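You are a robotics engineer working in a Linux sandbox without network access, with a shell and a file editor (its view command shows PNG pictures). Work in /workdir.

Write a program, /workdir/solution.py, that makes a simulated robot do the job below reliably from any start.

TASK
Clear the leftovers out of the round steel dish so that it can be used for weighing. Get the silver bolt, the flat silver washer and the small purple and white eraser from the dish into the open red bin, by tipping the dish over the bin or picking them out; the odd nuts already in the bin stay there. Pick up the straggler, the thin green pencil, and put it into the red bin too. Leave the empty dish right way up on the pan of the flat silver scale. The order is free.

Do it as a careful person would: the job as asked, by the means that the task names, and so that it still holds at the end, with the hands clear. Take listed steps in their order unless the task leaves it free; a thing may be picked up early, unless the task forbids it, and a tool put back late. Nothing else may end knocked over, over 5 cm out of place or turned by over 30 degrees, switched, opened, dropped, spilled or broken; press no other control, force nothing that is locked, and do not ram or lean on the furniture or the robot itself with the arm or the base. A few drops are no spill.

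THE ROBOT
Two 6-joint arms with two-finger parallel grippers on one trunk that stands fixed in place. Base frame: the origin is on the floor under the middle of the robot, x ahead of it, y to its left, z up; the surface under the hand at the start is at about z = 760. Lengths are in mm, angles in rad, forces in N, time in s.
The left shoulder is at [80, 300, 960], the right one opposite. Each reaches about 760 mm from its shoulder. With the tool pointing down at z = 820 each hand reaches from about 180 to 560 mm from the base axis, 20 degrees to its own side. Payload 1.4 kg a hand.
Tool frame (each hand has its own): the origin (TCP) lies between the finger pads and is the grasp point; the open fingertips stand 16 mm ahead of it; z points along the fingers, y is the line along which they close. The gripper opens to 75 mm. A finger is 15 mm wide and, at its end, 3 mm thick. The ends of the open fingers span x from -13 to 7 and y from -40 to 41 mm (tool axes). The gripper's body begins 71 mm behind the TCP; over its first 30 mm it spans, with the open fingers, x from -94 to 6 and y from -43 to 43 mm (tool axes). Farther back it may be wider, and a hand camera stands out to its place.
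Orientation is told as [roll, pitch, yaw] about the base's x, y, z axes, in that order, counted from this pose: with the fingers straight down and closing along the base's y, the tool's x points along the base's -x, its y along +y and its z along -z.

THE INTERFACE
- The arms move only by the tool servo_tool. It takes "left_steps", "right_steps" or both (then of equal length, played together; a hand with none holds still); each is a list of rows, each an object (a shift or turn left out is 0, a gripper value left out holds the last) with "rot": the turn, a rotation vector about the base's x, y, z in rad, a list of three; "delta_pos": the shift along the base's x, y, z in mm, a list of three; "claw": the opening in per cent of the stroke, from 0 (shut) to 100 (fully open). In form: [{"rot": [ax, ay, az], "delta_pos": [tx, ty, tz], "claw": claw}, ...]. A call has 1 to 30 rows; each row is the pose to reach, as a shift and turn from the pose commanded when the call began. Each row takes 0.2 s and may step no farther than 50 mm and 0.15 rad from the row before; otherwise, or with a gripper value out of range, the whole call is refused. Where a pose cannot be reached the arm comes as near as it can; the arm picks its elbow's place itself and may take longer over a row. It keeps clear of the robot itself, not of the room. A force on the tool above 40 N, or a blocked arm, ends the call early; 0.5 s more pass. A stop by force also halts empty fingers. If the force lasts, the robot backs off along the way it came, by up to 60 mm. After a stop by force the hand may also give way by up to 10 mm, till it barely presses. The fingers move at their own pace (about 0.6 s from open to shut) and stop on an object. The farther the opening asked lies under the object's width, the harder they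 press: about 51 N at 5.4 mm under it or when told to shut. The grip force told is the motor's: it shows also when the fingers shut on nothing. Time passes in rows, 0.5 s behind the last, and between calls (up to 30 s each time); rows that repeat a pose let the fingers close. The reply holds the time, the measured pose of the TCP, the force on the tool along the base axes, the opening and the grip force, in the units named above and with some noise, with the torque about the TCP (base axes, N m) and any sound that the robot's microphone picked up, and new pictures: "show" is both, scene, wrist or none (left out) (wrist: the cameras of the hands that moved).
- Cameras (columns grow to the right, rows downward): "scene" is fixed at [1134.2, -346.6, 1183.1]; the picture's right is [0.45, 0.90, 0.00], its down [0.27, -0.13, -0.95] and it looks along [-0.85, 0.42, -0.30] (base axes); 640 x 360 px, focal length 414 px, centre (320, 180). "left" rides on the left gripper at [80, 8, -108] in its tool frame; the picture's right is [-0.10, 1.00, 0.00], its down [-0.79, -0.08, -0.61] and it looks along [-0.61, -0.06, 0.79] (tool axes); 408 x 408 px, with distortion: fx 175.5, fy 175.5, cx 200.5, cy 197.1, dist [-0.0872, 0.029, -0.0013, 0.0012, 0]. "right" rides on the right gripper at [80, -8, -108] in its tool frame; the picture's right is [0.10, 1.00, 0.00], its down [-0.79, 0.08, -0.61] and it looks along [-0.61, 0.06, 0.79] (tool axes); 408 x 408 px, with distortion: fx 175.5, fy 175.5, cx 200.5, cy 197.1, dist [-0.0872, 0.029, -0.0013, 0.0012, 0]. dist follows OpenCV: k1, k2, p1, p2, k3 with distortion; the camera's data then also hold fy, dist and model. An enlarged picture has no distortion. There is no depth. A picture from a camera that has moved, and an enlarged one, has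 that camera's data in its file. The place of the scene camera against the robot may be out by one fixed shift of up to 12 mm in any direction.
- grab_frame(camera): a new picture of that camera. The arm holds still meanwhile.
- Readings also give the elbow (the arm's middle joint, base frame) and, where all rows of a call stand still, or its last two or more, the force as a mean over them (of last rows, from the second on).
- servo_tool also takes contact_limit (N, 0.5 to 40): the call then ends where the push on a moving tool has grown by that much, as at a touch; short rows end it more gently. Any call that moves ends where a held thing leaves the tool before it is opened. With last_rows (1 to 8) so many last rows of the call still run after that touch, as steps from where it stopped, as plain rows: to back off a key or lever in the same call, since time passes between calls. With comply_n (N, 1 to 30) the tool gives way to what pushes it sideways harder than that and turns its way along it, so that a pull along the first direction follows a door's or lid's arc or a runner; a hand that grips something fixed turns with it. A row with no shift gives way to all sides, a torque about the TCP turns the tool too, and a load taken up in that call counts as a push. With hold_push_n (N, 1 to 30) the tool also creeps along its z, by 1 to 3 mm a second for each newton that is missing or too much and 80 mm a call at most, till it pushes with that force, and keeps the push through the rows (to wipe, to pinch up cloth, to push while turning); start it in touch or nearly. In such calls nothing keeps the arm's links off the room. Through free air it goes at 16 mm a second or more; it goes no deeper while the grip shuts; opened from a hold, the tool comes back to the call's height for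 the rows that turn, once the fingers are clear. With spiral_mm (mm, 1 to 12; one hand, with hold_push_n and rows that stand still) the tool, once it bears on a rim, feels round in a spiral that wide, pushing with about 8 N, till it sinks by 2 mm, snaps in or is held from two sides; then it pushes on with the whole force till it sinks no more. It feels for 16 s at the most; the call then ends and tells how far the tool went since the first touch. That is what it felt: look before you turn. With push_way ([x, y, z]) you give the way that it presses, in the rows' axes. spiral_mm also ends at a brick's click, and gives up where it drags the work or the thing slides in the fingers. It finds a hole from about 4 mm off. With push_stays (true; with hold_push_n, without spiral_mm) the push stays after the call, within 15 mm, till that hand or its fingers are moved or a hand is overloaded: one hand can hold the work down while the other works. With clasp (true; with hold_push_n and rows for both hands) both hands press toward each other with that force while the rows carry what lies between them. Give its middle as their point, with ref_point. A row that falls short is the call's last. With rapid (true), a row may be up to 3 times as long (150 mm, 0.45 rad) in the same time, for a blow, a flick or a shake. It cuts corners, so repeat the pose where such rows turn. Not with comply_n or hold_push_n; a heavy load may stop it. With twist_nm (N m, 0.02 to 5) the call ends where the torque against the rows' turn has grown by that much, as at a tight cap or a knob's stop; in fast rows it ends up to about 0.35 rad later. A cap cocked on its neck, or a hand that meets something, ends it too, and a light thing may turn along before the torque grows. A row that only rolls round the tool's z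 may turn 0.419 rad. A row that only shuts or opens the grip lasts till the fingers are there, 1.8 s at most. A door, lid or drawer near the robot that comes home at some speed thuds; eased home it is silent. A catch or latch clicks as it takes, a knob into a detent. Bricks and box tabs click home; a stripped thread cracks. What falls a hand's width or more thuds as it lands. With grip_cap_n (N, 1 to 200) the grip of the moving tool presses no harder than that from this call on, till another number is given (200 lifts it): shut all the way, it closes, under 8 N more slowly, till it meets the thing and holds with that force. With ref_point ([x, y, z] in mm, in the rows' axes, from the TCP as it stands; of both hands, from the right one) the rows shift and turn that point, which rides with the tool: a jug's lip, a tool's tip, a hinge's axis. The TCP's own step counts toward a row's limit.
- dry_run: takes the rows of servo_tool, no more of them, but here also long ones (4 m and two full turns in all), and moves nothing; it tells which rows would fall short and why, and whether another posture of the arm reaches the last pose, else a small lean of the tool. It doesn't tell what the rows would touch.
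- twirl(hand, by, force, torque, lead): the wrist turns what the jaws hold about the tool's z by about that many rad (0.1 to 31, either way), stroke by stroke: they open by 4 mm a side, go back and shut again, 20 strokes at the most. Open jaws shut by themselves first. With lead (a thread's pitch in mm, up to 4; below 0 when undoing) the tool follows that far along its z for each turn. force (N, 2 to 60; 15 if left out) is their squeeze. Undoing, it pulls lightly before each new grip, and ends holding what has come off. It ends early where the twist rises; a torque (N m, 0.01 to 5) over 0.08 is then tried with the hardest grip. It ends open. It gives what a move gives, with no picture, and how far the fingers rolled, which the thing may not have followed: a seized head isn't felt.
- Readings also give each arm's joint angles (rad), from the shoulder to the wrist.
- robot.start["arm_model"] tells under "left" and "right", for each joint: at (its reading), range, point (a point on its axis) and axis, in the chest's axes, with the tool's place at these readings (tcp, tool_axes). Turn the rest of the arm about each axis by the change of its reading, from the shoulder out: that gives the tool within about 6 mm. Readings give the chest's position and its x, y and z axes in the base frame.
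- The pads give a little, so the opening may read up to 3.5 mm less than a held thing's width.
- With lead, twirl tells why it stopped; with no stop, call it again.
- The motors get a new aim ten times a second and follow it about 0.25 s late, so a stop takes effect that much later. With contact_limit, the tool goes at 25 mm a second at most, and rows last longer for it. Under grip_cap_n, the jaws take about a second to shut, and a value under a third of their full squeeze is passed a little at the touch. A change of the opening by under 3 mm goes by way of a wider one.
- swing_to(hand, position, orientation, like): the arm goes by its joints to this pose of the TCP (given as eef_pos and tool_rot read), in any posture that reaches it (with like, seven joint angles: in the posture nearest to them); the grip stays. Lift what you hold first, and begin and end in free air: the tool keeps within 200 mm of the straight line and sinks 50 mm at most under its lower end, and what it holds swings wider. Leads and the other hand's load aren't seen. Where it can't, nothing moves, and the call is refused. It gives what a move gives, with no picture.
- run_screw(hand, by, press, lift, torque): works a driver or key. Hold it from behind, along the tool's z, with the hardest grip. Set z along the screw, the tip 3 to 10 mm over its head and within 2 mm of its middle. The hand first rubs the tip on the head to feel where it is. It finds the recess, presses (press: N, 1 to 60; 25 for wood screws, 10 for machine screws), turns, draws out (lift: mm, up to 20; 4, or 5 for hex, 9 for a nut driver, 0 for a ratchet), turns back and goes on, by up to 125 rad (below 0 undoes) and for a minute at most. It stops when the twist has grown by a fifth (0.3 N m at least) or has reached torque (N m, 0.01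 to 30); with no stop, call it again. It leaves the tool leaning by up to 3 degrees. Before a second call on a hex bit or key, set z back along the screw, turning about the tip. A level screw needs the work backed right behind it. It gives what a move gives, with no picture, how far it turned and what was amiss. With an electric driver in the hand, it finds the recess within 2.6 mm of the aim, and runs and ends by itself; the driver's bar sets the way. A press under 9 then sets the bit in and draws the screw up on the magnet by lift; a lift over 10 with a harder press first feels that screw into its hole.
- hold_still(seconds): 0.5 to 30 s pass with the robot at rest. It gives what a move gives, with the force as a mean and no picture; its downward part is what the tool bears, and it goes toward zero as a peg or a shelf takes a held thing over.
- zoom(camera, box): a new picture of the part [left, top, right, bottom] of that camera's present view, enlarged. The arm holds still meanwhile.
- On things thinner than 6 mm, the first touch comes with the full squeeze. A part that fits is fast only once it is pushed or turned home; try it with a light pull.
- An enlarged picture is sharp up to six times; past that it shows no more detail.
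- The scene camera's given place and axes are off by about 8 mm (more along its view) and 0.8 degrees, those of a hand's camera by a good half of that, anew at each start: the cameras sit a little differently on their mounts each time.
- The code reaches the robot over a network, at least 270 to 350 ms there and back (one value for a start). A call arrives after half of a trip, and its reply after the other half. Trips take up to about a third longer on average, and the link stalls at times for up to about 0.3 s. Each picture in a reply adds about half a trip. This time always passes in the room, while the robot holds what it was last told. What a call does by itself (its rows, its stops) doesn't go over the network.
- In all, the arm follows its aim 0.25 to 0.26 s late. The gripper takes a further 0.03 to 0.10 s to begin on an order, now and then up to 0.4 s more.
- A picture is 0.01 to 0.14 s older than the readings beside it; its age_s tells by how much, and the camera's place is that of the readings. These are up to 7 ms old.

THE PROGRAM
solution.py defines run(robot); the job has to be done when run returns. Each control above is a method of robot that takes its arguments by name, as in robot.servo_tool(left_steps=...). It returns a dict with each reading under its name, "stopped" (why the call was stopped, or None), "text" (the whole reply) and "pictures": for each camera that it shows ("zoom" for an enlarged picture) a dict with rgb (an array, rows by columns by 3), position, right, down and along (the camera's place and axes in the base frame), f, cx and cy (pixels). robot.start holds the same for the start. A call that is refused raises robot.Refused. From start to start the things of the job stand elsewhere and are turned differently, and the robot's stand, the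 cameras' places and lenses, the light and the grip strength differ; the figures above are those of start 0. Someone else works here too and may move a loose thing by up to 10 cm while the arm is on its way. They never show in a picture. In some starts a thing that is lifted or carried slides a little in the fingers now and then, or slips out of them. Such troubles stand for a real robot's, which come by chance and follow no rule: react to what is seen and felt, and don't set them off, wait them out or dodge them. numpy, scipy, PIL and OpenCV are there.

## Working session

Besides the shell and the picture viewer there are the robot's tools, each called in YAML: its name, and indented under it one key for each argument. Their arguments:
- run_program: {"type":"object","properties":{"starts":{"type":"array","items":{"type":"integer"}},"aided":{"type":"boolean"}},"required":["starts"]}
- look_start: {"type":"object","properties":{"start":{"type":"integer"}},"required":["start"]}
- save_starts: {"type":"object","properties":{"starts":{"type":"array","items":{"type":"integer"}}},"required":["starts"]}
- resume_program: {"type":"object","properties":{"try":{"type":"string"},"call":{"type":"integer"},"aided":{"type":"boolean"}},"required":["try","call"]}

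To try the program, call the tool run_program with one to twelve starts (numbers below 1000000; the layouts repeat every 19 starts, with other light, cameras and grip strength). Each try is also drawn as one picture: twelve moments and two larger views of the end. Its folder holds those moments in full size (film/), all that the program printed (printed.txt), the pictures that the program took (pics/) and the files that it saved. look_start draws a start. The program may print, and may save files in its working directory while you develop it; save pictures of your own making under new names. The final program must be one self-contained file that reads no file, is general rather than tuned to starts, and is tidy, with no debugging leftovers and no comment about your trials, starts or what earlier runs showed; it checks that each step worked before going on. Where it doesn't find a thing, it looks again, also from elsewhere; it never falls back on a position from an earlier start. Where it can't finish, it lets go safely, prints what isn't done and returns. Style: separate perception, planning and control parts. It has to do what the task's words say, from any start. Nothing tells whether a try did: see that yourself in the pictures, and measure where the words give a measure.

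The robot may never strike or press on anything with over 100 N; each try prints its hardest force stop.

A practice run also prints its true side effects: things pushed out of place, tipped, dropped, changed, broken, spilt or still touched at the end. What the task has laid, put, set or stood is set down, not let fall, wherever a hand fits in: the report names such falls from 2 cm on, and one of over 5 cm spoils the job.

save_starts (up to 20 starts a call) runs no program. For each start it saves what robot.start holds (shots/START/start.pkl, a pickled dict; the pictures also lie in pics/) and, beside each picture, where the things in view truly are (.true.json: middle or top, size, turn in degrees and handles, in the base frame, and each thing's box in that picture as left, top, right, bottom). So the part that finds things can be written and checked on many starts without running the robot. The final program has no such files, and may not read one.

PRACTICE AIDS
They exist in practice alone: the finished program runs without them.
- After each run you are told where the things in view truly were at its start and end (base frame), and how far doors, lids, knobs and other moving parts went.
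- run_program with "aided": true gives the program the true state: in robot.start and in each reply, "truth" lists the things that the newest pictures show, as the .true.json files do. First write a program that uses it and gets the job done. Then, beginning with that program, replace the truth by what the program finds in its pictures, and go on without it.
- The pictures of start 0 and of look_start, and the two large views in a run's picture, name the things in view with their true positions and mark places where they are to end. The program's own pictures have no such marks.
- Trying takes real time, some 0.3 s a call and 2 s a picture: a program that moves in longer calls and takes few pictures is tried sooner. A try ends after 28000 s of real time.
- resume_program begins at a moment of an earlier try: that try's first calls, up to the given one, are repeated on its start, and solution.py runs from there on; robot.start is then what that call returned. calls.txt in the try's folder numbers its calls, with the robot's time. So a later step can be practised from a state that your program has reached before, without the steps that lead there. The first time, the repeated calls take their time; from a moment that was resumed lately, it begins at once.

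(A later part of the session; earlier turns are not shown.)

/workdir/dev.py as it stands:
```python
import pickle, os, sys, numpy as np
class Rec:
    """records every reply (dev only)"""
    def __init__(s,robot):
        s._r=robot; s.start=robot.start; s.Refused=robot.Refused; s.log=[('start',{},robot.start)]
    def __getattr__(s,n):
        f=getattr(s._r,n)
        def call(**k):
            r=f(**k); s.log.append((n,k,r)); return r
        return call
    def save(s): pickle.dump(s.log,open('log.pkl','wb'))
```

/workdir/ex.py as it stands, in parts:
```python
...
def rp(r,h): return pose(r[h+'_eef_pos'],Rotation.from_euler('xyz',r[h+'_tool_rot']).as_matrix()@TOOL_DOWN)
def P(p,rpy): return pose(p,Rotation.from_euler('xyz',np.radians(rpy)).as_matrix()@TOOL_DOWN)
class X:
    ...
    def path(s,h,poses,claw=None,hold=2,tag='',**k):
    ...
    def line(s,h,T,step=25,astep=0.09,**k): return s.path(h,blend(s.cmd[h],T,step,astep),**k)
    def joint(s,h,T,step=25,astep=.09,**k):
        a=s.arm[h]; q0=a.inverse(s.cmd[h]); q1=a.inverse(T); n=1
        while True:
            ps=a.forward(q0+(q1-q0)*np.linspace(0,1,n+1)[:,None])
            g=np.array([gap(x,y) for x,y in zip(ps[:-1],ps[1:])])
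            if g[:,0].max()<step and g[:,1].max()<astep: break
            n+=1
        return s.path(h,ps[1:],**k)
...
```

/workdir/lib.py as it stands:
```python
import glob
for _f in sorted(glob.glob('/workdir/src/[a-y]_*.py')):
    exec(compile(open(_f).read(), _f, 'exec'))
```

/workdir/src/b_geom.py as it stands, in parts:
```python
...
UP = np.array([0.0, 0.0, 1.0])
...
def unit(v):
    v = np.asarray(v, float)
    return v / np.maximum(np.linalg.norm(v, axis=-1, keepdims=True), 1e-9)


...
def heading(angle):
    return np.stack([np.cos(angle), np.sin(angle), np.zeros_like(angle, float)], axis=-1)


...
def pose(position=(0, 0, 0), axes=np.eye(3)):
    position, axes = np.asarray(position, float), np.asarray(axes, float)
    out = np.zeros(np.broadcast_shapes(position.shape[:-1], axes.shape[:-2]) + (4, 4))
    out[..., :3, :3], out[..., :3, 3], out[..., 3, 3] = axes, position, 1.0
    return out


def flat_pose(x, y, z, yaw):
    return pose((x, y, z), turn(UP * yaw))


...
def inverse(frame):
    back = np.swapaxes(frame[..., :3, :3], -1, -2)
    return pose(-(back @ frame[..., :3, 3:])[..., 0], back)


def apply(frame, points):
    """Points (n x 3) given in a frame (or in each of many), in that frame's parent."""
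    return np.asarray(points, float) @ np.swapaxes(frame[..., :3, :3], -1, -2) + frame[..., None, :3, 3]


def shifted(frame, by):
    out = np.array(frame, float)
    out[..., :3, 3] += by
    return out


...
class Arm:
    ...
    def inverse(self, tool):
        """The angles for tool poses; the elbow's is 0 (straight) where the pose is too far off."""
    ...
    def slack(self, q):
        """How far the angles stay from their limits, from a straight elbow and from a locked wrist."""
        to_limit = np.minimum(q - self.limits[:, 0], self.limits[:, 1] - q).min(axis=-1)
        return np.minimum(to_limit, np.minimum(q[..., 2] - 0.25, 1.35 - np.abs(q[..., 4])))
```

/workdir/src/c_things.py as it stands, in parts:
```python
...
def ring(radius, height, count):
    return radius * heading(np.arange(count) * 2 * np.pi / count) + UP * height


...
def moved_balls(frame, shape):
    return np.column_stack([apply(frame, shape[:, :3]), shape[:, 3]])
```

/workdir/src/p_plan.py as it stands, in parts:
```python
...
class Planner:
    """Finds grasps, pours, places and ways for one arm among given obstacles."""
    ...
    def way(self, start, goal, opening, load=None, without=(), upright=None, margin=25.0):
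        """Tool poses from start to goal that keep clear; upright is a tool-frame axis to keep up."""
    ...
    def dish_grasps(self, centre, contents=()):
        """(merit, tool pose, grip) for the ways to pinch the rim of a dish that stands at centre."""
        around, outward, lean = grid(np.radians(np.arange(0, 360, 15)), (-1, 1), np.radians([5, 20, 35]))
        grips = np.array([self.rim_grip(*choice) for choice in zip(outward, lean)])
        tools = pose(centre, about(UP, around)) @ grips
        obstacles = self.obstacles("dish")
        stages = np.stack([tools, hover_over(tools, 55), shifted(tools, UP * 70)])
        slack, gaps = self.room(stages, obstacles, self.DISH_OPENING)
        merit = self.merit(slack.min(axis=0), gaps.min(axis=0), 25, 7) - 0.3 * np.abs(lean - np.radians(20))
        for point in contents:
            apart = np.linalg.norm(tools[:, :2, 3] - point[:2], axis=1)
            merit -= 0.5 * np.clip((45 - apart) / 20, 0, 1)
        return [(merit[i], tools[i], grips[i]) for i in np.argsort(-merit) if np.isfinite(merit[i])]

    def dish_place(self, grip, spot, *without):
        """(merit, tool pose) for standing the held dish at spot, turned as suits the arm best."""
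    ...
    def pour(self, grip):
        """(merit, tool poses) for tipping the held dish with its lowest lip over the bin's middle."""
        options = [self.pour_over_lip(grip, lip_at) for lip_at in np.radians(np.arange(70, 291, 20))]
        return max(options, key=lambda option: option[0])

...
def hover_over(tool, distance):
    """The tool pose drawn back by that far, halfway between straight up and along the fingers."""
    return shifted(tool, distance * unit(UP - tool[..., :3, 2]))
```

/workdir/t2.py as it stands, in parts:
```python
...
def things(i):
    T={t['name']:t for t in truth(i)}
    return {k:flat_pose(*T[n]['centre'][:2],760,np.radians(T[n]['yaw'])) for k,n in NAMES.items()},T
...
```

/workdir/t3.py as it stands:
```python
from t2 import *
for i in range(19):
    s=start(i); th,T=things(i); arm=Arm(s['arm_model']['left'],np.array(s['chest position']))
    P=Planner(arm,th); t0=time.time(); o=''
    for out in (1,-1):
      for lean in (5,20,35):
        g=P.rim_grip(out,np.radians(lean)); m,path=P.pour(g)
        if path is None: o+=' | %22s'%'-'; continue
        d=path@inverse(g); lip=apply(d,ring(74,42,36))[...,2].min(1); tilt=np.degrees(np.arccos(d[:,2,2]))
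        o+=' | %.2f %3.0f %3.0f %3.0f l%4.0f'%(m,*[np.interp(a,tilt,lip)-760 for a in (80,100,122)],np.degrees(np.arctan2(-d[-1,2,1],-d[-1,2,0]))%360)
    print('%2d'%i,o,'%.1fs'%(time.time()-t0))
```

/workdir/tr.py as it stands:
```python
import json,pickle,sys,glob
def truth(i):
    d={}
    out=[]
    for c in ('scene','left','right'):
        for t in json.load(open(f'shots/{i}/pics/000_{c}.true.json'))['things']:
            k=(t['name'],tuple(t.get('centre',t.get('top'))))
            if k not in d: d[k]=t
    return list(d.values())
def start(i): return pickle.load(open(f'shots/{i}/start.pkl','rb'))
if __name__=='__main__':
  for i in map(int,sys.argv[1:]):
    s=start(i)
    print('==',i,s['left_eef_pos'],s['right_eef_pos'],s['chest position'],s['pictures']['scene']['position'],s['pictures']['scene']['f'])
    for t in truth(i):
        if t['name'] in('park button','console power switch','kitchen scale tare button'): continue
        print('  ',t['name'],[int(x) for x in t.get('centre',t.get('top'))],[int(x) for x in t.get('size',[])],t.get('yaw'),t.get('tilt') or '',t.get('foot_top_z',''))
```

```bash
cd /workdir; sed -i 's/1.35 - np.abs(q\[..., 4\])/1.5 - np.abs(q[..., 4])/' src/b_geom.py; sed -i 's/np.radians(\[5, 20, 35\])/np.radians([20, 35, 48])/' src/p_plan.py; sed -i 's/for lean in (5,20,35)/for lean in (35,48)/' t3.py; python3 t3.py
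cat > solution.py <<'E'
import sys; sys.path.insert(0,'/workdir')
from ex import *
NAMES={'dish':'steel parts dish','bin':'parts bin','scale':'kitchen scale','pencil':'pencil'}
def run(robot):
    robot=Rec(robot); sys.stdout=open('out.txt','w')
    try: go(robot)
    finally: robot.save(); sys.stdout.flush()
def go(robot):
    x=X(robot); T=x.T
    th={k:flat_pose(*T[n]['centre'][:2],760,np.radians(T[n]['yaw'])) for k,n in NAMES.items()}
    h='left'; P_=Planner(x.arm[h],th)
    x.joint('right',P([230,-500,950],[0,0,-45]))
    G=P_.dish_grasps(th['dish'][:3,3],[np.array(T['eraser']['centre'])]); pan=apply(th['scale'],SCALE_PAN[None])[0]
    res={}
    for m,tool,g in G:
        k=g.tobytes()
        if k not in res: res[k]=(m,tool,g,P_.pour(g),P_.dish_place(g,pan))
    m,tool,g,(pm,path),(sm,st)=max(res.values(),key=lambda r:r[0]+r[3][0]+max(r[4][0],-2))
    print('grip',g,m,pm,sm)
    def show(r):
        print('      ',[(t['name'][:6],t['centre'],t.get('tilt')) for t in r['truth'] if t['name'] in('bolt','washer','eraser','steel parts dish')])
    hov=hover_over(tool,55)
    x.path(h,P_.way(x.cmd[h],hov,75),claw=35,show='both')
    x.line(h,tool,step=12,show='wrist',tag='down')
    e=tool[:3,3]-rp(x.last,h)[:3,3]
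    x.line(h,shifted(tool,e),tag='fix')
    r=x.path(h,[x.cmd[h]]*4,claw=0,show='both',tag='shut'); show(r)
    r=x.line(h,shifted(tool,UP*70),step=12,show='both',tag='lift'); show(r)
    load=moved_balls(inverse(g),DISH_BALLS)
    r=x.path(h,P_.way(x.cmd[h],path[0],3,load,('dish',),inverse(g)[:3,2]),show='both',tag='carry'); show(r)
    tilt=np.degrees(np.arccos((path@inverse(g))[:,2,2])); last=0
    for a in (60,75,85,95,102,109,116,122):
        j=np.searchsorted(tilt,a-1)+1
        if j>last:
            r=x.path(h,path[last:j],hold=4,show='both',tag='tilt%.0f'%tilt[j-1]); show(r); last=j
    r=x.path(h,path[::-1],tag='back')
    if np.isfinite(sm):
        r=x.path(h,P_.way(x.cmd[h],shifted(st,UP*45),3,load,('dish',),inverse(g)[:3,2]),show='both',tag='toscale'); show(r)
        for dz in (20,10,0,-10,-20):
            r=x.line(h,shifted(st,UP*dz),step=8,show='both',tag='dn%d'%dz); show(r)
        r=x.path(h,[shifted(st,UP*-5)]*4,claw=35,tag='open')
        r=x.line(h,hover_over(st,60),show='both'); show(r)
E
```

```text
 0  | -1.44 132 138 166 l 190 | -0.93 132 128 118 l 210 | -1.46 132 138 166 l 170 | -1.04 134 128 118 l  90 1.2s
 1  | -1.48 132 144 182 l 190 | -1.15 134 133 150 l 270 | -1.39 132 133 166 l 170 | -0.93 132 133 134 l 150 1.2s
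 2  | -1.39 133 123 102 l 250 | -0.99 134 128 118 l 270 | -1.45 132 144 182 l 170 | -0.97 132 128 118 l 150 1.2s
 3  | -1.46 128 117 166 l 190 | -0.96 129 112  86 l 210 | -1.51 132 133 198 l 170 | -1.01 134 128 118 l  90 1.2s
 4  | -1.33 132 138 182 l 190 | -0.92 145 112  86 l 210 | -1.40 132 138 166 l 170 | -0.95 141 106 102 l 150 1.2s
 5  | -1.40 132 144 182 l 190 | -0.96 132 128 118 l 230 | -1.46 132 144 182 l 170 | -1.05 134 134 134 l  90 1.1s
 6  | -1.50 128 117 166 l 190 | -0.94 141 112 102 l 210 | -1.51 132 133 166 l 170 | -1.10 145 128 102 l 150 1.2s
 7  | -1.67 132 133 150 l 250 | -0.95 140 112 102 l 230 | -1.33 134 128 118 l  90 | -1.00 134 128 118 l  90 1.3s
 8  | -1.47 132 128 182 l 190 | -0.96 132 128 118 l 210 | -1.49 132 138 182 l 170 | -1.01 134 128 118 l  90 1.3s
 9  | -1.42 148 154 182 l 190 | -0.94 141 112 102 l 210 | -1.28 132 138 182 l 170 | -0.96 145 133 102 l 150 1.3s
10  | -1.68 132 144 198 l 170 | -1.15 132 133 134 l 190 | -1.48 132 144 198 l 190 | -0.96 132 133 134 l 170 0.8s
11  | -1.39 132 133 198 l 190 | -0.94 132 133 134 l 210 | -1.48 132 138 166 l 170 | -1.16 133 133 134 l 150 1.2s
12  | -1.51 132 138 166 l 190 | -1.11 129 117 118 l 210 | -1.28 132 138 182 l 170 | -0.95 133 133 134 l 150 1.4s
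13  | -1.27 132 144 182 l 190 | -0.95 133 133 134 l 210 | -1.49 132 138 182 l 170 | -1.13 133 134 150 l  90 1.2s
14  | -1.27 132 133 166 l 190 | -0.93 133 133 134 l 210 | -1.48 132 138 166 l 170 | -1.10 145 128 118 l 150 1.2s
15  | -1.26 132 138 166 l 190 | -0.95 133 133 134 l 210 | -1.49 148 154 182 l 170 | -1.08 129 117 102 l 150 1.3s
16  | -1.30 132 133 166 l 190 | -0.95 133 133 118 l 210 | -1.46 128 117 166 l 170 | -0.95 141 112  86 l 150 1.2s
17  | -1.39 141 112 150 l 230 | -1.00 129 112 102 l 210 | -1.31 132 133 134 l 130 | -0.92 133 133 134 l 150 1.5s
18  | -1.48 132 144 182 l 190 | -1.09 134 133 134 l 270 | -1.41 132 133 166 l 170 | -0.95 132 128 118 l 150 1.2s
```

run_program:
  starts: [0]
  aided: true

```text
start 0: the program ran to its end; ended at 75 s after 24 calls; force stops 0; side effects: none; picture: runs/005_start0/film.png
truly, at the start (base frame, mm): bolt middle [555.0, 126.0, 783.0], turned -90.0 degrees; parts bin middle [475.0, 352.0, 822.0], turned -147.0 degrees; eraser middle [487.0, 126.0, 780.0], turned -90.0 degrees; washer middle [523.0, 126.0, 775.0], turned -90.0 degrees; pencil middle [509.0, -26.0, 764.0], turned 16.0 degrees; steel parts dish middle [520.0, 126.0, 781.0], turned -90.0 degrees; kitchen scale pan top [518.0, -174.0, 778.0], turned -90.0 degrees; kitchen scale tare button middle [414.0, -229.0, 779.0], slid to -0.0 (shut 0.0, open 2.0); kitchen scale middle [500.0, -174.0, 769.0], turned -90.0 degrees; marker pen middle [665.0, 266.0, 769.0], turned -82.0 degrees; console power switch middle [779.0, -455.0, 821.0], turned to 0.0 degrees (shut 0.0, open 90.0); marker pen middle [715.0, 256.0, 769.0], turned -94.0 degrees; square peg middle [815.0, -199.0, 797.0], turned -85.0 degrees; park button middle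 [708.0, -604.0, 814.0], slid to -0.0 (shut 0.0, open 4.0)
truly, at the end (base frame, mm): parts bin middle [475.0, 352.0, 822.0], turned -147.0 degrees; pencil middle [509.0, -26.0, 764.0], turned 16.0 degrees; steel parts dish middle [519.0, -170.0, 799.0], turned 173.0 degrees; kitchen scale pan top [518.0, -174.0, 778.0], turned -90.0 degrees; kitchen scale middle [500.0, -174.0, 769.0], turned -90.0 degrees; kitchen scale tare button middle [414.0, -229.0, 779.0], slid to -0.0 (shut 0.0, open 2.0); square peg middle [815.0, -59.0, 797.0], turned -99.0 degrees; square peg middle [823.0, -129.0, 797.0], turned -92.0 degrees; square peg middle [815.0, -199.0, 797.0], turned -85.0 degrees; wooden cube middle [805.0, 36.0, 780.0], turned -101.0 degrees; wooden cube middle [785.0, 121.0, 780.0], turned -76.0 degrees; hex key middle [850.0, -284.0, 762.0], turned -10.0 degrees; servo button middle [708.0, -450.0, 814.0], slid to -0.0 (shut 0.0, open 4.0); marker pen middle [665.0, 266.0, 769.0], turned -82.0 degrees; marker pen middle [715.0, 256.0, 769.0], turned -94.0 degrees; board eraser middle [775.0, 241.0, 776.0], turned -78.0 degrees
truly, parts that move: kitchen scale tare button slides from 0 (shut) to 2 (open) mm: -0 at the start, -0 to -0 on the way, -0 at the end; console power switch turns from 0 (shut) to 90 (open) degrees: 0 at the start, 0 to 0 on the way, 0 at the end; park button slides from 0 (shut) to 4 (open) mm: -0 at the start, -0 to -0 on the way, -0 at the end; rig speed dial turns from -50 (shut) to 50 (open) degrees: -50 at the start, -50 to -50 on the way, -50 at the end; rig power switch turns from 0 (shut) to 90 (open) degrees: 0 at the start, 0 to 0 on the way, 0 at the end; servo button slides from 0 (shut) to 4 (open) mm: -0 at the start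, -0 to -0 on the way, -0 at the end
```

```bash
cd /workdir; cat runs/005_start0/out.txt
```

```text
 right [ 232.4 -500.4  948. ] err [ 2.4 -0.4 -2. ] [-0.08 -0.24  0.02] F [2.6, -2.1, 1.7] w 75.0 0.1 slack 0.33 None 3.7
grip [[-0.23  0.95 -0.21 67.36]
 [ 0.67  0.   -0.74 11.89]
 [-0.71 -0.31 -0.64 32.97]
 [ 0.    0.    0.    1.  ]] -0.1466076571675237 -0.9344680873194202 -0.6647474409429901
 left [444.3 154.3 847.1] err [0.76 0.6  4.39] [-0.24 -0.11 -0.26] F [0.1, 1.5, 1.8] w 26.2 0.0 slack 0.61 None 9.5
down left [463.1 164.9 798.4] err [-0.86 -0.33  5.43] [ 0.1  -0.59  0.26] F [-1.9, -0.1, 2.4] w 26.2 0.2 slack 0.76 None 12.1
fix left [464.8 165.1 793.7] err [-0.02 -0.45  6.17] [ 0.   -0.8   0.24] F [-2.2, 1.0, 2.4] w 26.2 0.2 slack 0.78 None 13.8
shut left [467.2 165.3 793.7] err [ 2.38 -0.25  6.17] [-0.13 -1.1   0.49] F [-2.2, 1.6, 1.1] w 4.6 50.5 slack 0.78 None 16.1
       [('bolt', [541.0, 85.0, 787.0], 4), ('eraser', [486.0, 121.0, 780.0], 4), ('washer', [513.0, 104.0, 778.0], 4), ('steel ', [519.0, 118.0, 784.0], 4)]
lift left [443.4 175.8 837. ] err [-20.56  10.57 -25.97] [ 3.24  6.   -0.53] F [-0.5, 0.3, -6.7] w 4.6 51.0 slack 0.78 None 19.1
       [('bolt', [513.0, 95.0, 813.0], 6), ('eraser', [458.0, 133.0, 816.0], 6), ('washer', [484.0, 115.0, 809.0], 6), ('steel ', [492.0, 129.0, 815.0], 6)]
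carry left [ 476.3  480.8 1006.8] err [13.66 -9.53 19.48] [-5.57  1.84  1.83] F [0.8, -0.2, -1.5] w 4.7 50.3 slack 0.36 None 25.5
       [('bolt', [447.0, 379.0, 954.0], 15), ('eraser', [455.0, 406.0, 962.0], 22), ('washer', [460.0, 387.0, 949.0], 22), ('steel ', [461.0, 424.0, 970.0], 22)]
tilt59 left [ 495.4  438.8 1004. ] err [  0.53  -4.5  -15.52] [-3.38  2.1  -1.52] F [5.3, 1.5, -2.4] w 4.7 51.0 slack 0.74 None 29.4
       [('bolt', [440.0, 388.0, 909.0], 46), ('eraser', [456.0, 402.0, 922.0], 51), ('washer', [450.0, 392.0, 902.0], 52), ('steel ', [465.0, 415.0, 943.0], 52)]
tilt75 left [ 498.8  402.8 1011.9] err [  2.16  -6.79 -13.33] [-4.13  2.3  -2.19] F [3.9, -0.1, -1.0] w 4.7 50.5 slack 0.81 None 32.3
       [('bolt', [442.0, 379.0, 905.0], 62), ('eraser', [471.0, 384.0, 916.0], 67), ('washer', [453.0, 384.0, 899.0], 66), ('steel ', [468.0, 396.0, 945.0], 66)]
tilt85 left [ 503.3  376.4 1012.5] err [  4.03  -6.37 -16.39] [-4.23  3.09 -2.37] F [5.4, -0.5, -2.1] w 4.7 51.0 slack 0.83 None 34.9
       [('bolt', [446.0, 377.0, 902.0], 72), ('eraser', [475.0, 377.0, 914.0], 76), ('washer', [458.0, 382.0, 897.0], 76), ('steel ', [473.0, 384.0, 945.0], 76)]
tilt95 left [ 508.2  350.4 1014.5] err [  6.31  -5.55 -18.05] [-4.14  3.65 -2.89] F [4.3, -0.6, -2.6] w 4.7 50.9 slack 0.71 None 37.5
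    TEXT ['heard: thud']
       [('bolt', [455.0, 376.0, 905.0], 82), ('eraser', [514.0, 313.0, 775.0], 90), ('washer', [467.0, 380.0, 901.0], 85), ('steel ', [481.0, 373.0, 948.0], 86)]
tilt102 left [ 505.8  333.6 1017.7] err [ 6.7  -4.69 -4.09] [-4.11  1.99 -3.21] F [-0.1, 0.7, -0.4] w 4.7 51.0 slack 0.57 None 39.9
    TEXT ['heard: thud, thud']
       [('bolt', [496.0, 264.0, 769.0], 172), ('eraser', [524.0, 332.0, 775.0], 90), ('washer', [452.0, 308.0, 765.0], 180), ('steel ', [482.0, 365.0, 954.0], 94)]
tilt110 left [ 504.4  317.6 1005.6] err [ 8.1  -3.03 -5.43] [-3.88  2.21 -3.59] F [-0.5, 0.1, -1.2] w 4.7 50.3 slack 0.44 None 42.3
       [('bolt', [496.0, 264.0, 769.0], 172), ('eraser', [524.0, 332.0, 775.0], 90), ('washer', [452.0, 308.0, 765.0], 180), ('steel ', [483.0, 358.0, 945.0], 101)]
tilt118 left [ 502.2  300.  1000.3] err [ 8.7  -2.98 -3.42] [-3.32  1.74 -3.8 ] F [0.0, -0.1, -0.8] w 4.7 50.8 slack 0.32 None 44.7
       [('bolt', [496.0, 264.0, 769.0], 172), ('eraser', [524.0, 332.0, 775.0], 90), ('washer', [452.0, 308.0, 765.0], 180), ('steel ', [484.0, 350.0, 946.0], 110)]
tilt122 left [501.8 291.9 997.1] err [ 9.69 -2.25 -2.96] [-3.15  2.09 -3.68] F [-0.2, -1.0, -0.4] w 4.7 51.0 slack 0.27 None 46.9
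       [('bolt', [496.0, 264.0, 769.0], 172), ('eraser', [524.0, 332.0, 775.0], 90), ('washer', [452.0, 308.0, 765.0], 180), ('steel ', [484.0, 345.0, 947.0], 114)]
back left [463.3 490.4 986.1] err [ 0.66  0.07 -1.22] [-0.58 -0.38 -0.72] F [0.6, 0.4, -1.2] w 4.7 50.7 slack 0.27 None 53.7
toscale left [ 554.8 -104.8  843.1] err [ -2.43  13.16 -12.87] [1.76 0.6  0.87] F [-5.9, 4.4, -3.0] w 4.3 50.7 slack 0.33 None 60.2
       [('bolt', [496.0, 264.0, 769.0], 172), ('washer', [452.0, 308.0, 765.0], 180), ('steel ', [509.0, -158.0, 825.0], 9)]
dn20 left [ 558.5 -107.7  824. ] err [ 1.27 10.26 -6.97] [ 1.15 -0.25  0.89] F [0.0, 0.6, -1.2] w 4.3 50.6 slack 0.35 None 62.6
       [('bolt', [496.0, 264.0, 769.0], 172), ('washer', [452.0, 308.0, 765.0], 180), ('steel ', [513.0, -161.0, 806.0], 10)]
dn10 left [ 560.4 -109.9  823.1] err [3.17 8.06 2.13] [ 0.28 -0.72  0.5 ] F [-1.8, 1.6, 1.1] w 4.3 51.0 slack 0.39 None 64.7
       [('bolt', [496.0, 264.0, 769.0], 172), ('washer', [452.0, 308.0, 765.0], 180), ('steel ', [514.0, -164.0, 806.0], 10)]
dn0 left [ 561.3 -112.3  821.6] err [ 4.07  5.66 10.63] [-0.72 -0.67  0.37] F [-2.3, 1.8, 2.4] w 4.3 50.7 slack 0.40 None 66.7
       [('bolt', [496.0, 264.0, 769.0], 172), ('washer', [452.0, 308.0, 765.0], 180), ('steel ', [516.0, -165.0, 807.0], 11)]
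dn-10 left [ 562.3 -113.4  819.8] err [ 5.07  4.56 18.83] [-1.81 -0.73 -0.1 ] F [-1.0, 2.0, 4.8] w 4.4 51.4 slack 0.41 None 68.7
       [('bolt', [496.0, 264.0, 769.0], 172), ('washer', [452.0, 308.0, 765.0], 180), ('steel ', [516.0, -166.0, 806.0], 11)]
dn-20 left [ 563.7 -115.6  817.8] err [ 6.47  2.36 26.83] [-2.73 -1.07 -0.05] F [-1.4, 2.4, 5.7] w 4.4 51.3 slack 0.41 None 70.6
       [('bolt', [496.0, 264.0, 769.0], 172), ('washer', [452.0, 308.0, 765.0], 180), ('steel ', [516.0, -167.0, 805.0], 9)]
open left [ 562.5 -123.4  800.2] err [ 5.27 -5.44 -5.77] [-0.87 -1.62  0.48] F [-6.2, 4.6, 2.0] w 26.6 0.0 slack 0.41 None 73.1
 left [545.1 -99.7 839.9] err [  0.45  -4.02 -25.34] [ 0.55 -0.53  0.66] F [4.8, -3.0, -1.1] w 26.4 0.2 slack 0.47 None 75.0
       [('bolt', [496.0, 264.0, 769.0], 172), ('washer', [452.0, 308.0, 765.0], 180), ('steel ', [519.0, -170.0, 799.0], 0)]
```

```bash
cd /workdir; cat > vv.py <<'E'
import cv2,numpy as np,pickle,sys
def sheet(ims,cols,name,size=None):
    size=size or (ims[0].shape[1],ims[0].shape[0])
    ims=[cv2.resize(i,size,interpolation=cv2.INTER_AREA) for i in ims]
    while len(ims)%cols: ims.append(ims[0]*0)
    cv2.imwrite(name,np.vstack([np.hstack(ims[j:j+cols]) for j in range(0,len(ims),cols)])[:,:,::-1])
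def L(d): return pickle.load(open(f'/workdir/runs/{d}/log.pkl','rb'))
E
python3 -c "
from vv import *
l=L('005_start0')
ims=[r['pictures']['left']['rgb'] for n,k,r in l if 'left' in r.get('pictures',{})]
print(len(ims))
sheet([ims[i] for i in (1,2,3,4,5,7,9,12,13,15,18,19)],4,'v/a.png',(340,340))
ims=[r['pictures']['scene']['rgb'][:,200:] for n,k,r in l if 'scene' in r.get('pictures',{})]
sheet([ims[i] for i in (2,4,8,11,14,18)],3,'v/b.png')
"
```

```text
21
```

View /workdir/v/a.png

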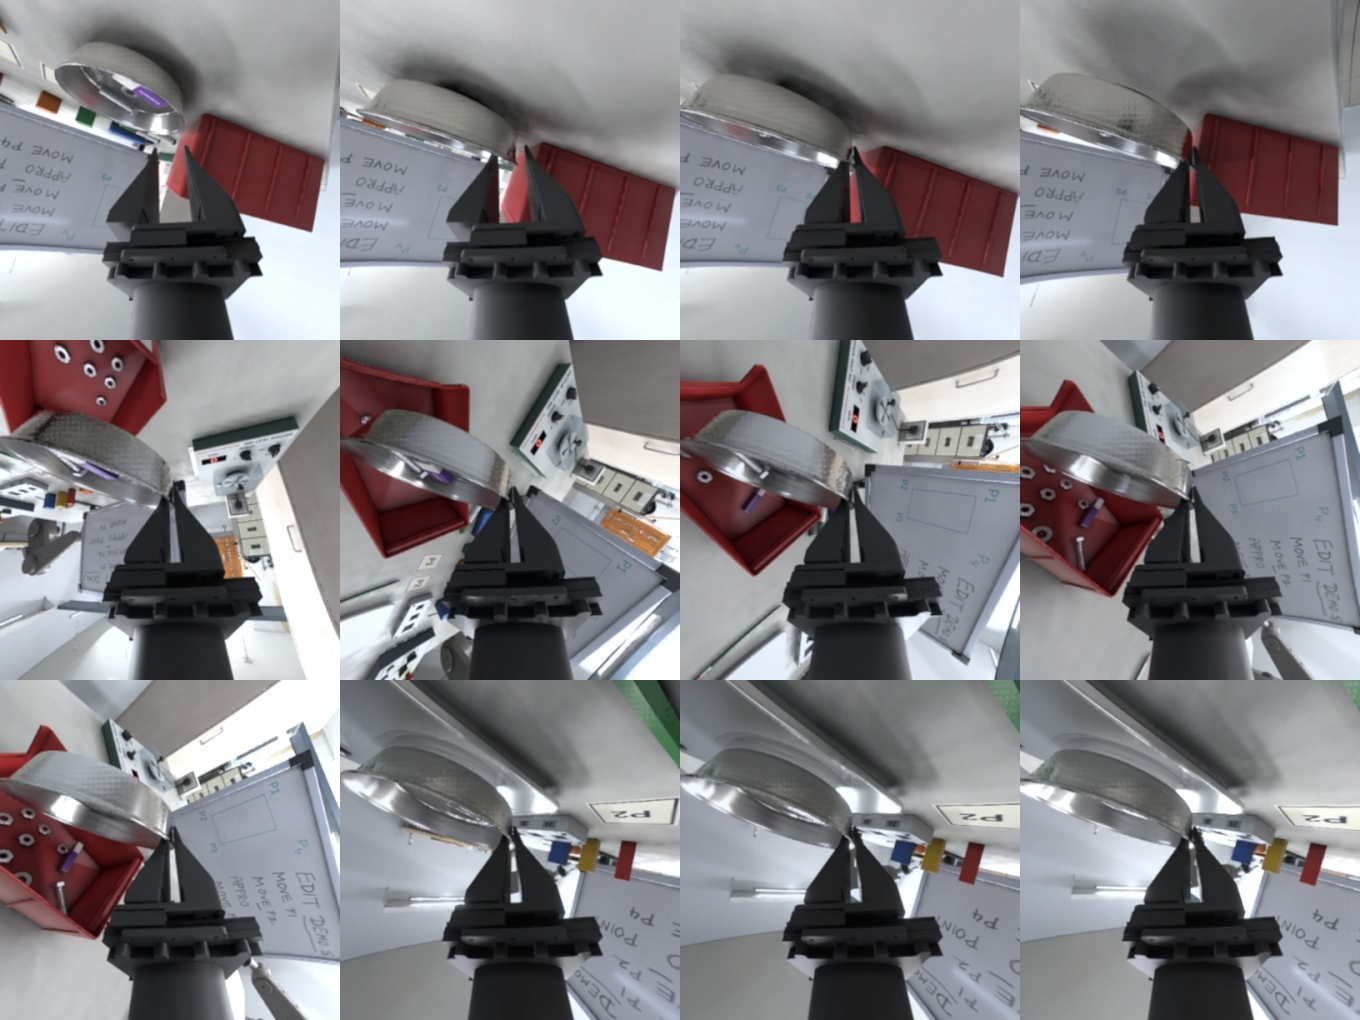

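View /workdir/v/b.png

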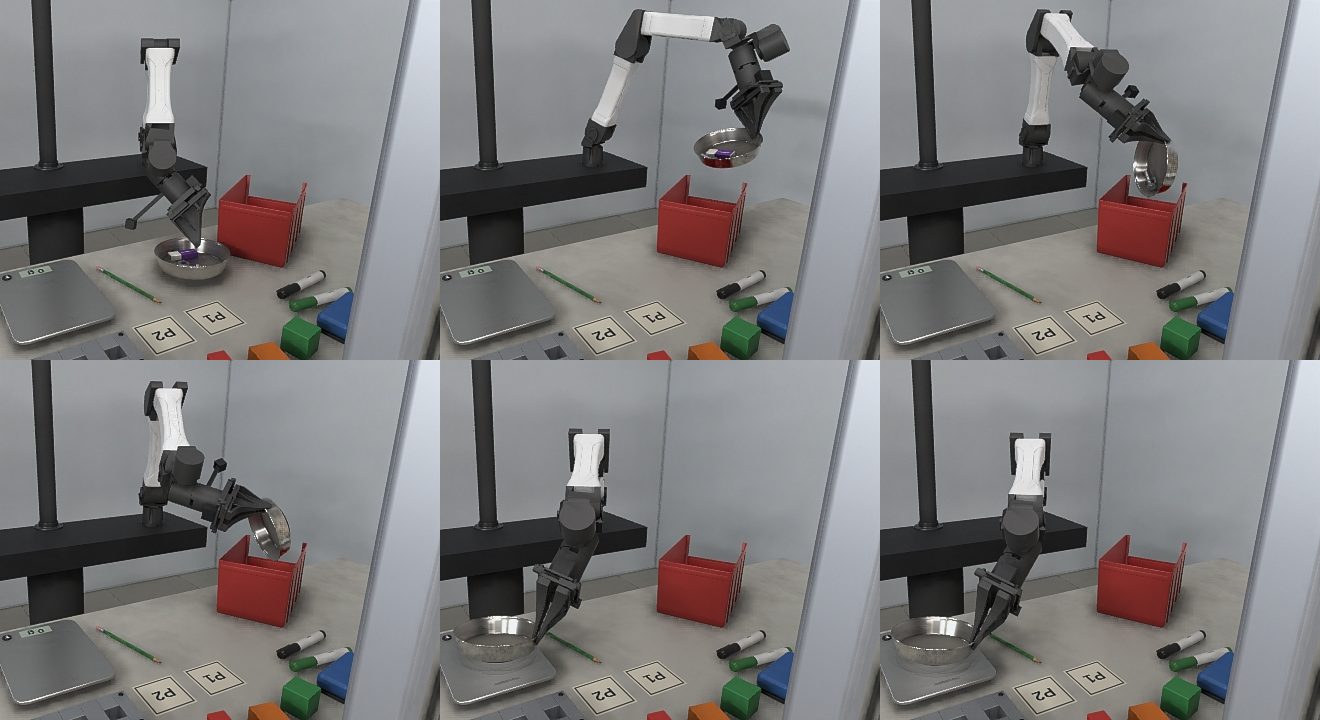

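```bash
cd /workdir
cat > src/d_view.py <<'E'


# ======================================================================================
# Perception
# ======================================================================================

class Camera:
    """A pinhole camera with lens distortion; frame has x right, y down and z along the view."""

    def __init__(self, frame, focal, centre, size, distortion=None):
        self.frame, self.focal, self.centre, self.size, self.distortion = frame, focal, centre, size, distortion

    @classmethod
    def of(cls, picture):
        axes = Rotation.from_matrix(np.column_stack([picture[k] for k in ("right", "down", "along")])).as_matrix()
        return cls(pose(picture["position"], axes), np.array([picture["f"], picture.get("fy", picture["f"])]),
                   np.array([picture["cx"], picture["cy"]]) - 0.5, np.array(picture["rgb"].shape[1::-1]), picture.get("dist"))

    def at(self, frame):
        return Camera(frame, self.focal, self.centre, self.size, self.distortion)

    @property
    def place(self):
        return self.frame[:3, 3]

    def bend(self, flat):
        if self.distortion is None:
            return flat
        k1, k2, p1, p2, k3 = self.distortion
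        x, y = flat[..., 0], flat[..., 1]
        r2 = np.minimum(x * x + y * y, 6.0)
        gain = 1 + r2 * (k1 + r2 * (k2 + r2 * k3))
        return np.stack([x * gain + 2 * p1 * x * y + p2 * (r2 + 2 * x * x), y * gain + p1 * (r2 + 2 * y * y) + 2 * p2 * x * y], -1)

    def project(self, points):
        """Pixels of points; those behind the camera land far outside the picture."""
        local = (points - self.place) @ self.frame[:3, :3]
        pixels = self.bend(local[..., :2] / np.maximum(local[..., 2:], 1.0)) * self.focal + self.centre
        return np.where(local[..., 2:] > 1.0, np.clip(pixels, -9000, 9000), -9000.0)

    def rays(self, pixels):
        bent = (np.asarray(pixels, float) - self.centre) / self.focal
        flat = bent.copy()
        for _ in range(10):
            flat += bent - self.bend(flat)
        return unit(np.concatenate([flat, np.ones_like(flat[..., :1])], axis=-1) @ self.frame[:3, :3].T)

    def on_level(self, pixels, height):
        """Where the pixels' rays meet a level plane."""
        rays = self.rays(pixels)
        return self.place + rays * ((height - self.place[2]) / np.minimum(rays[..., 2:], -0.02))

    def sees(self, pixels, border=0):
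        return np.all((pixels >= border) & (pixels <= self.size - 1 - border), axis=-1)


def sample(image, pixels):
    """The image's values at pixels of any shape; 0 outside."""
    flat = np.asarray(pixels, np.float32).reshape(-1, 2)
    padded = np.pad(flat, ((0, -len(flat) % 1024), (0, 0))).reshape(-1, 1024, 2)
    values = cv2.remap(image, padded, None, cv2.INTER_LINEAR)
    return values.reshape((-1,) + image.shape[2:])[:len(flat)].reshape(np.shape(pixels)[:-1] + image.shape[2:])
E
cat > t4.py <<'E'
from t2 import *
from vv import *
def rrect(w,l,r,z,n=8):
    P=[]
    for k,(sx,sy) in enumerate(((1,1),(-1,1),(-1,-1),(1,-1))):
        P.append(np.array([sx*(w/2-r),sy*(l/2-r),z])+r*heading(k*np.pi/2+np.linspace(0,np.pi/2,n)))
    P=np.vstack(P); return np.vstack([P,P[:1]])
def dense(P,step=4):
    return np.vstack([np.linspace(a,b,int(np.linalg.norm(b-a)/step)+2)[:-1] for a,b in zip(P[:-1],P[1:])])
def draw(im,cam,th,k=1):
    x,y,z=BIN_SIZE/(2,2,1)
    L={'dish':[ring(74,42,90),ring(61,13,50)],'scale':[dense(rrect(170,220,18,18))],'pencil':[dense(np.array([[-86,0,4],[86,0,4.]]))],
       'bin':[dense(np.array(p,float)) for p in ([(-x,-y,0),(-x,-y,z),(-x,y,z),(x,y,z),(x,-y,z),(x,-y,0),(x,y,0),(-x,y,0),(-x,-y,0),(x,-y,0)],[(-x,-y,62),(x,-y,62)])]}
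    for n,f in th.items():
        if f is None or n not in L: continue
        for P in L[n]:
            for u in cam.project(apply(f,P)): cv2.circle(im,tuple(np.round((u+.5)*k-.5).astype(int).tolist()),0 if k<2 else 1,(0,255,255),-1)
    return im
if __name__=='__main__':
    ims=[]
    for i in (1,12):
        th,T=things(i); l=L(f'004_start{i}')
        ps=[p for n,k,r in l for c,p in r['pictures'].items() if c in HANDS and n!='start']
        for j in (1,2,3,4,7,9): ims.append(draw(ps[j]['rgb'].copy(),Camera.of(ps[j]),th)[:300])
    sheet(ims,4,'v/a.png')
E
python3 t4.py
```

```text
(no output)
```

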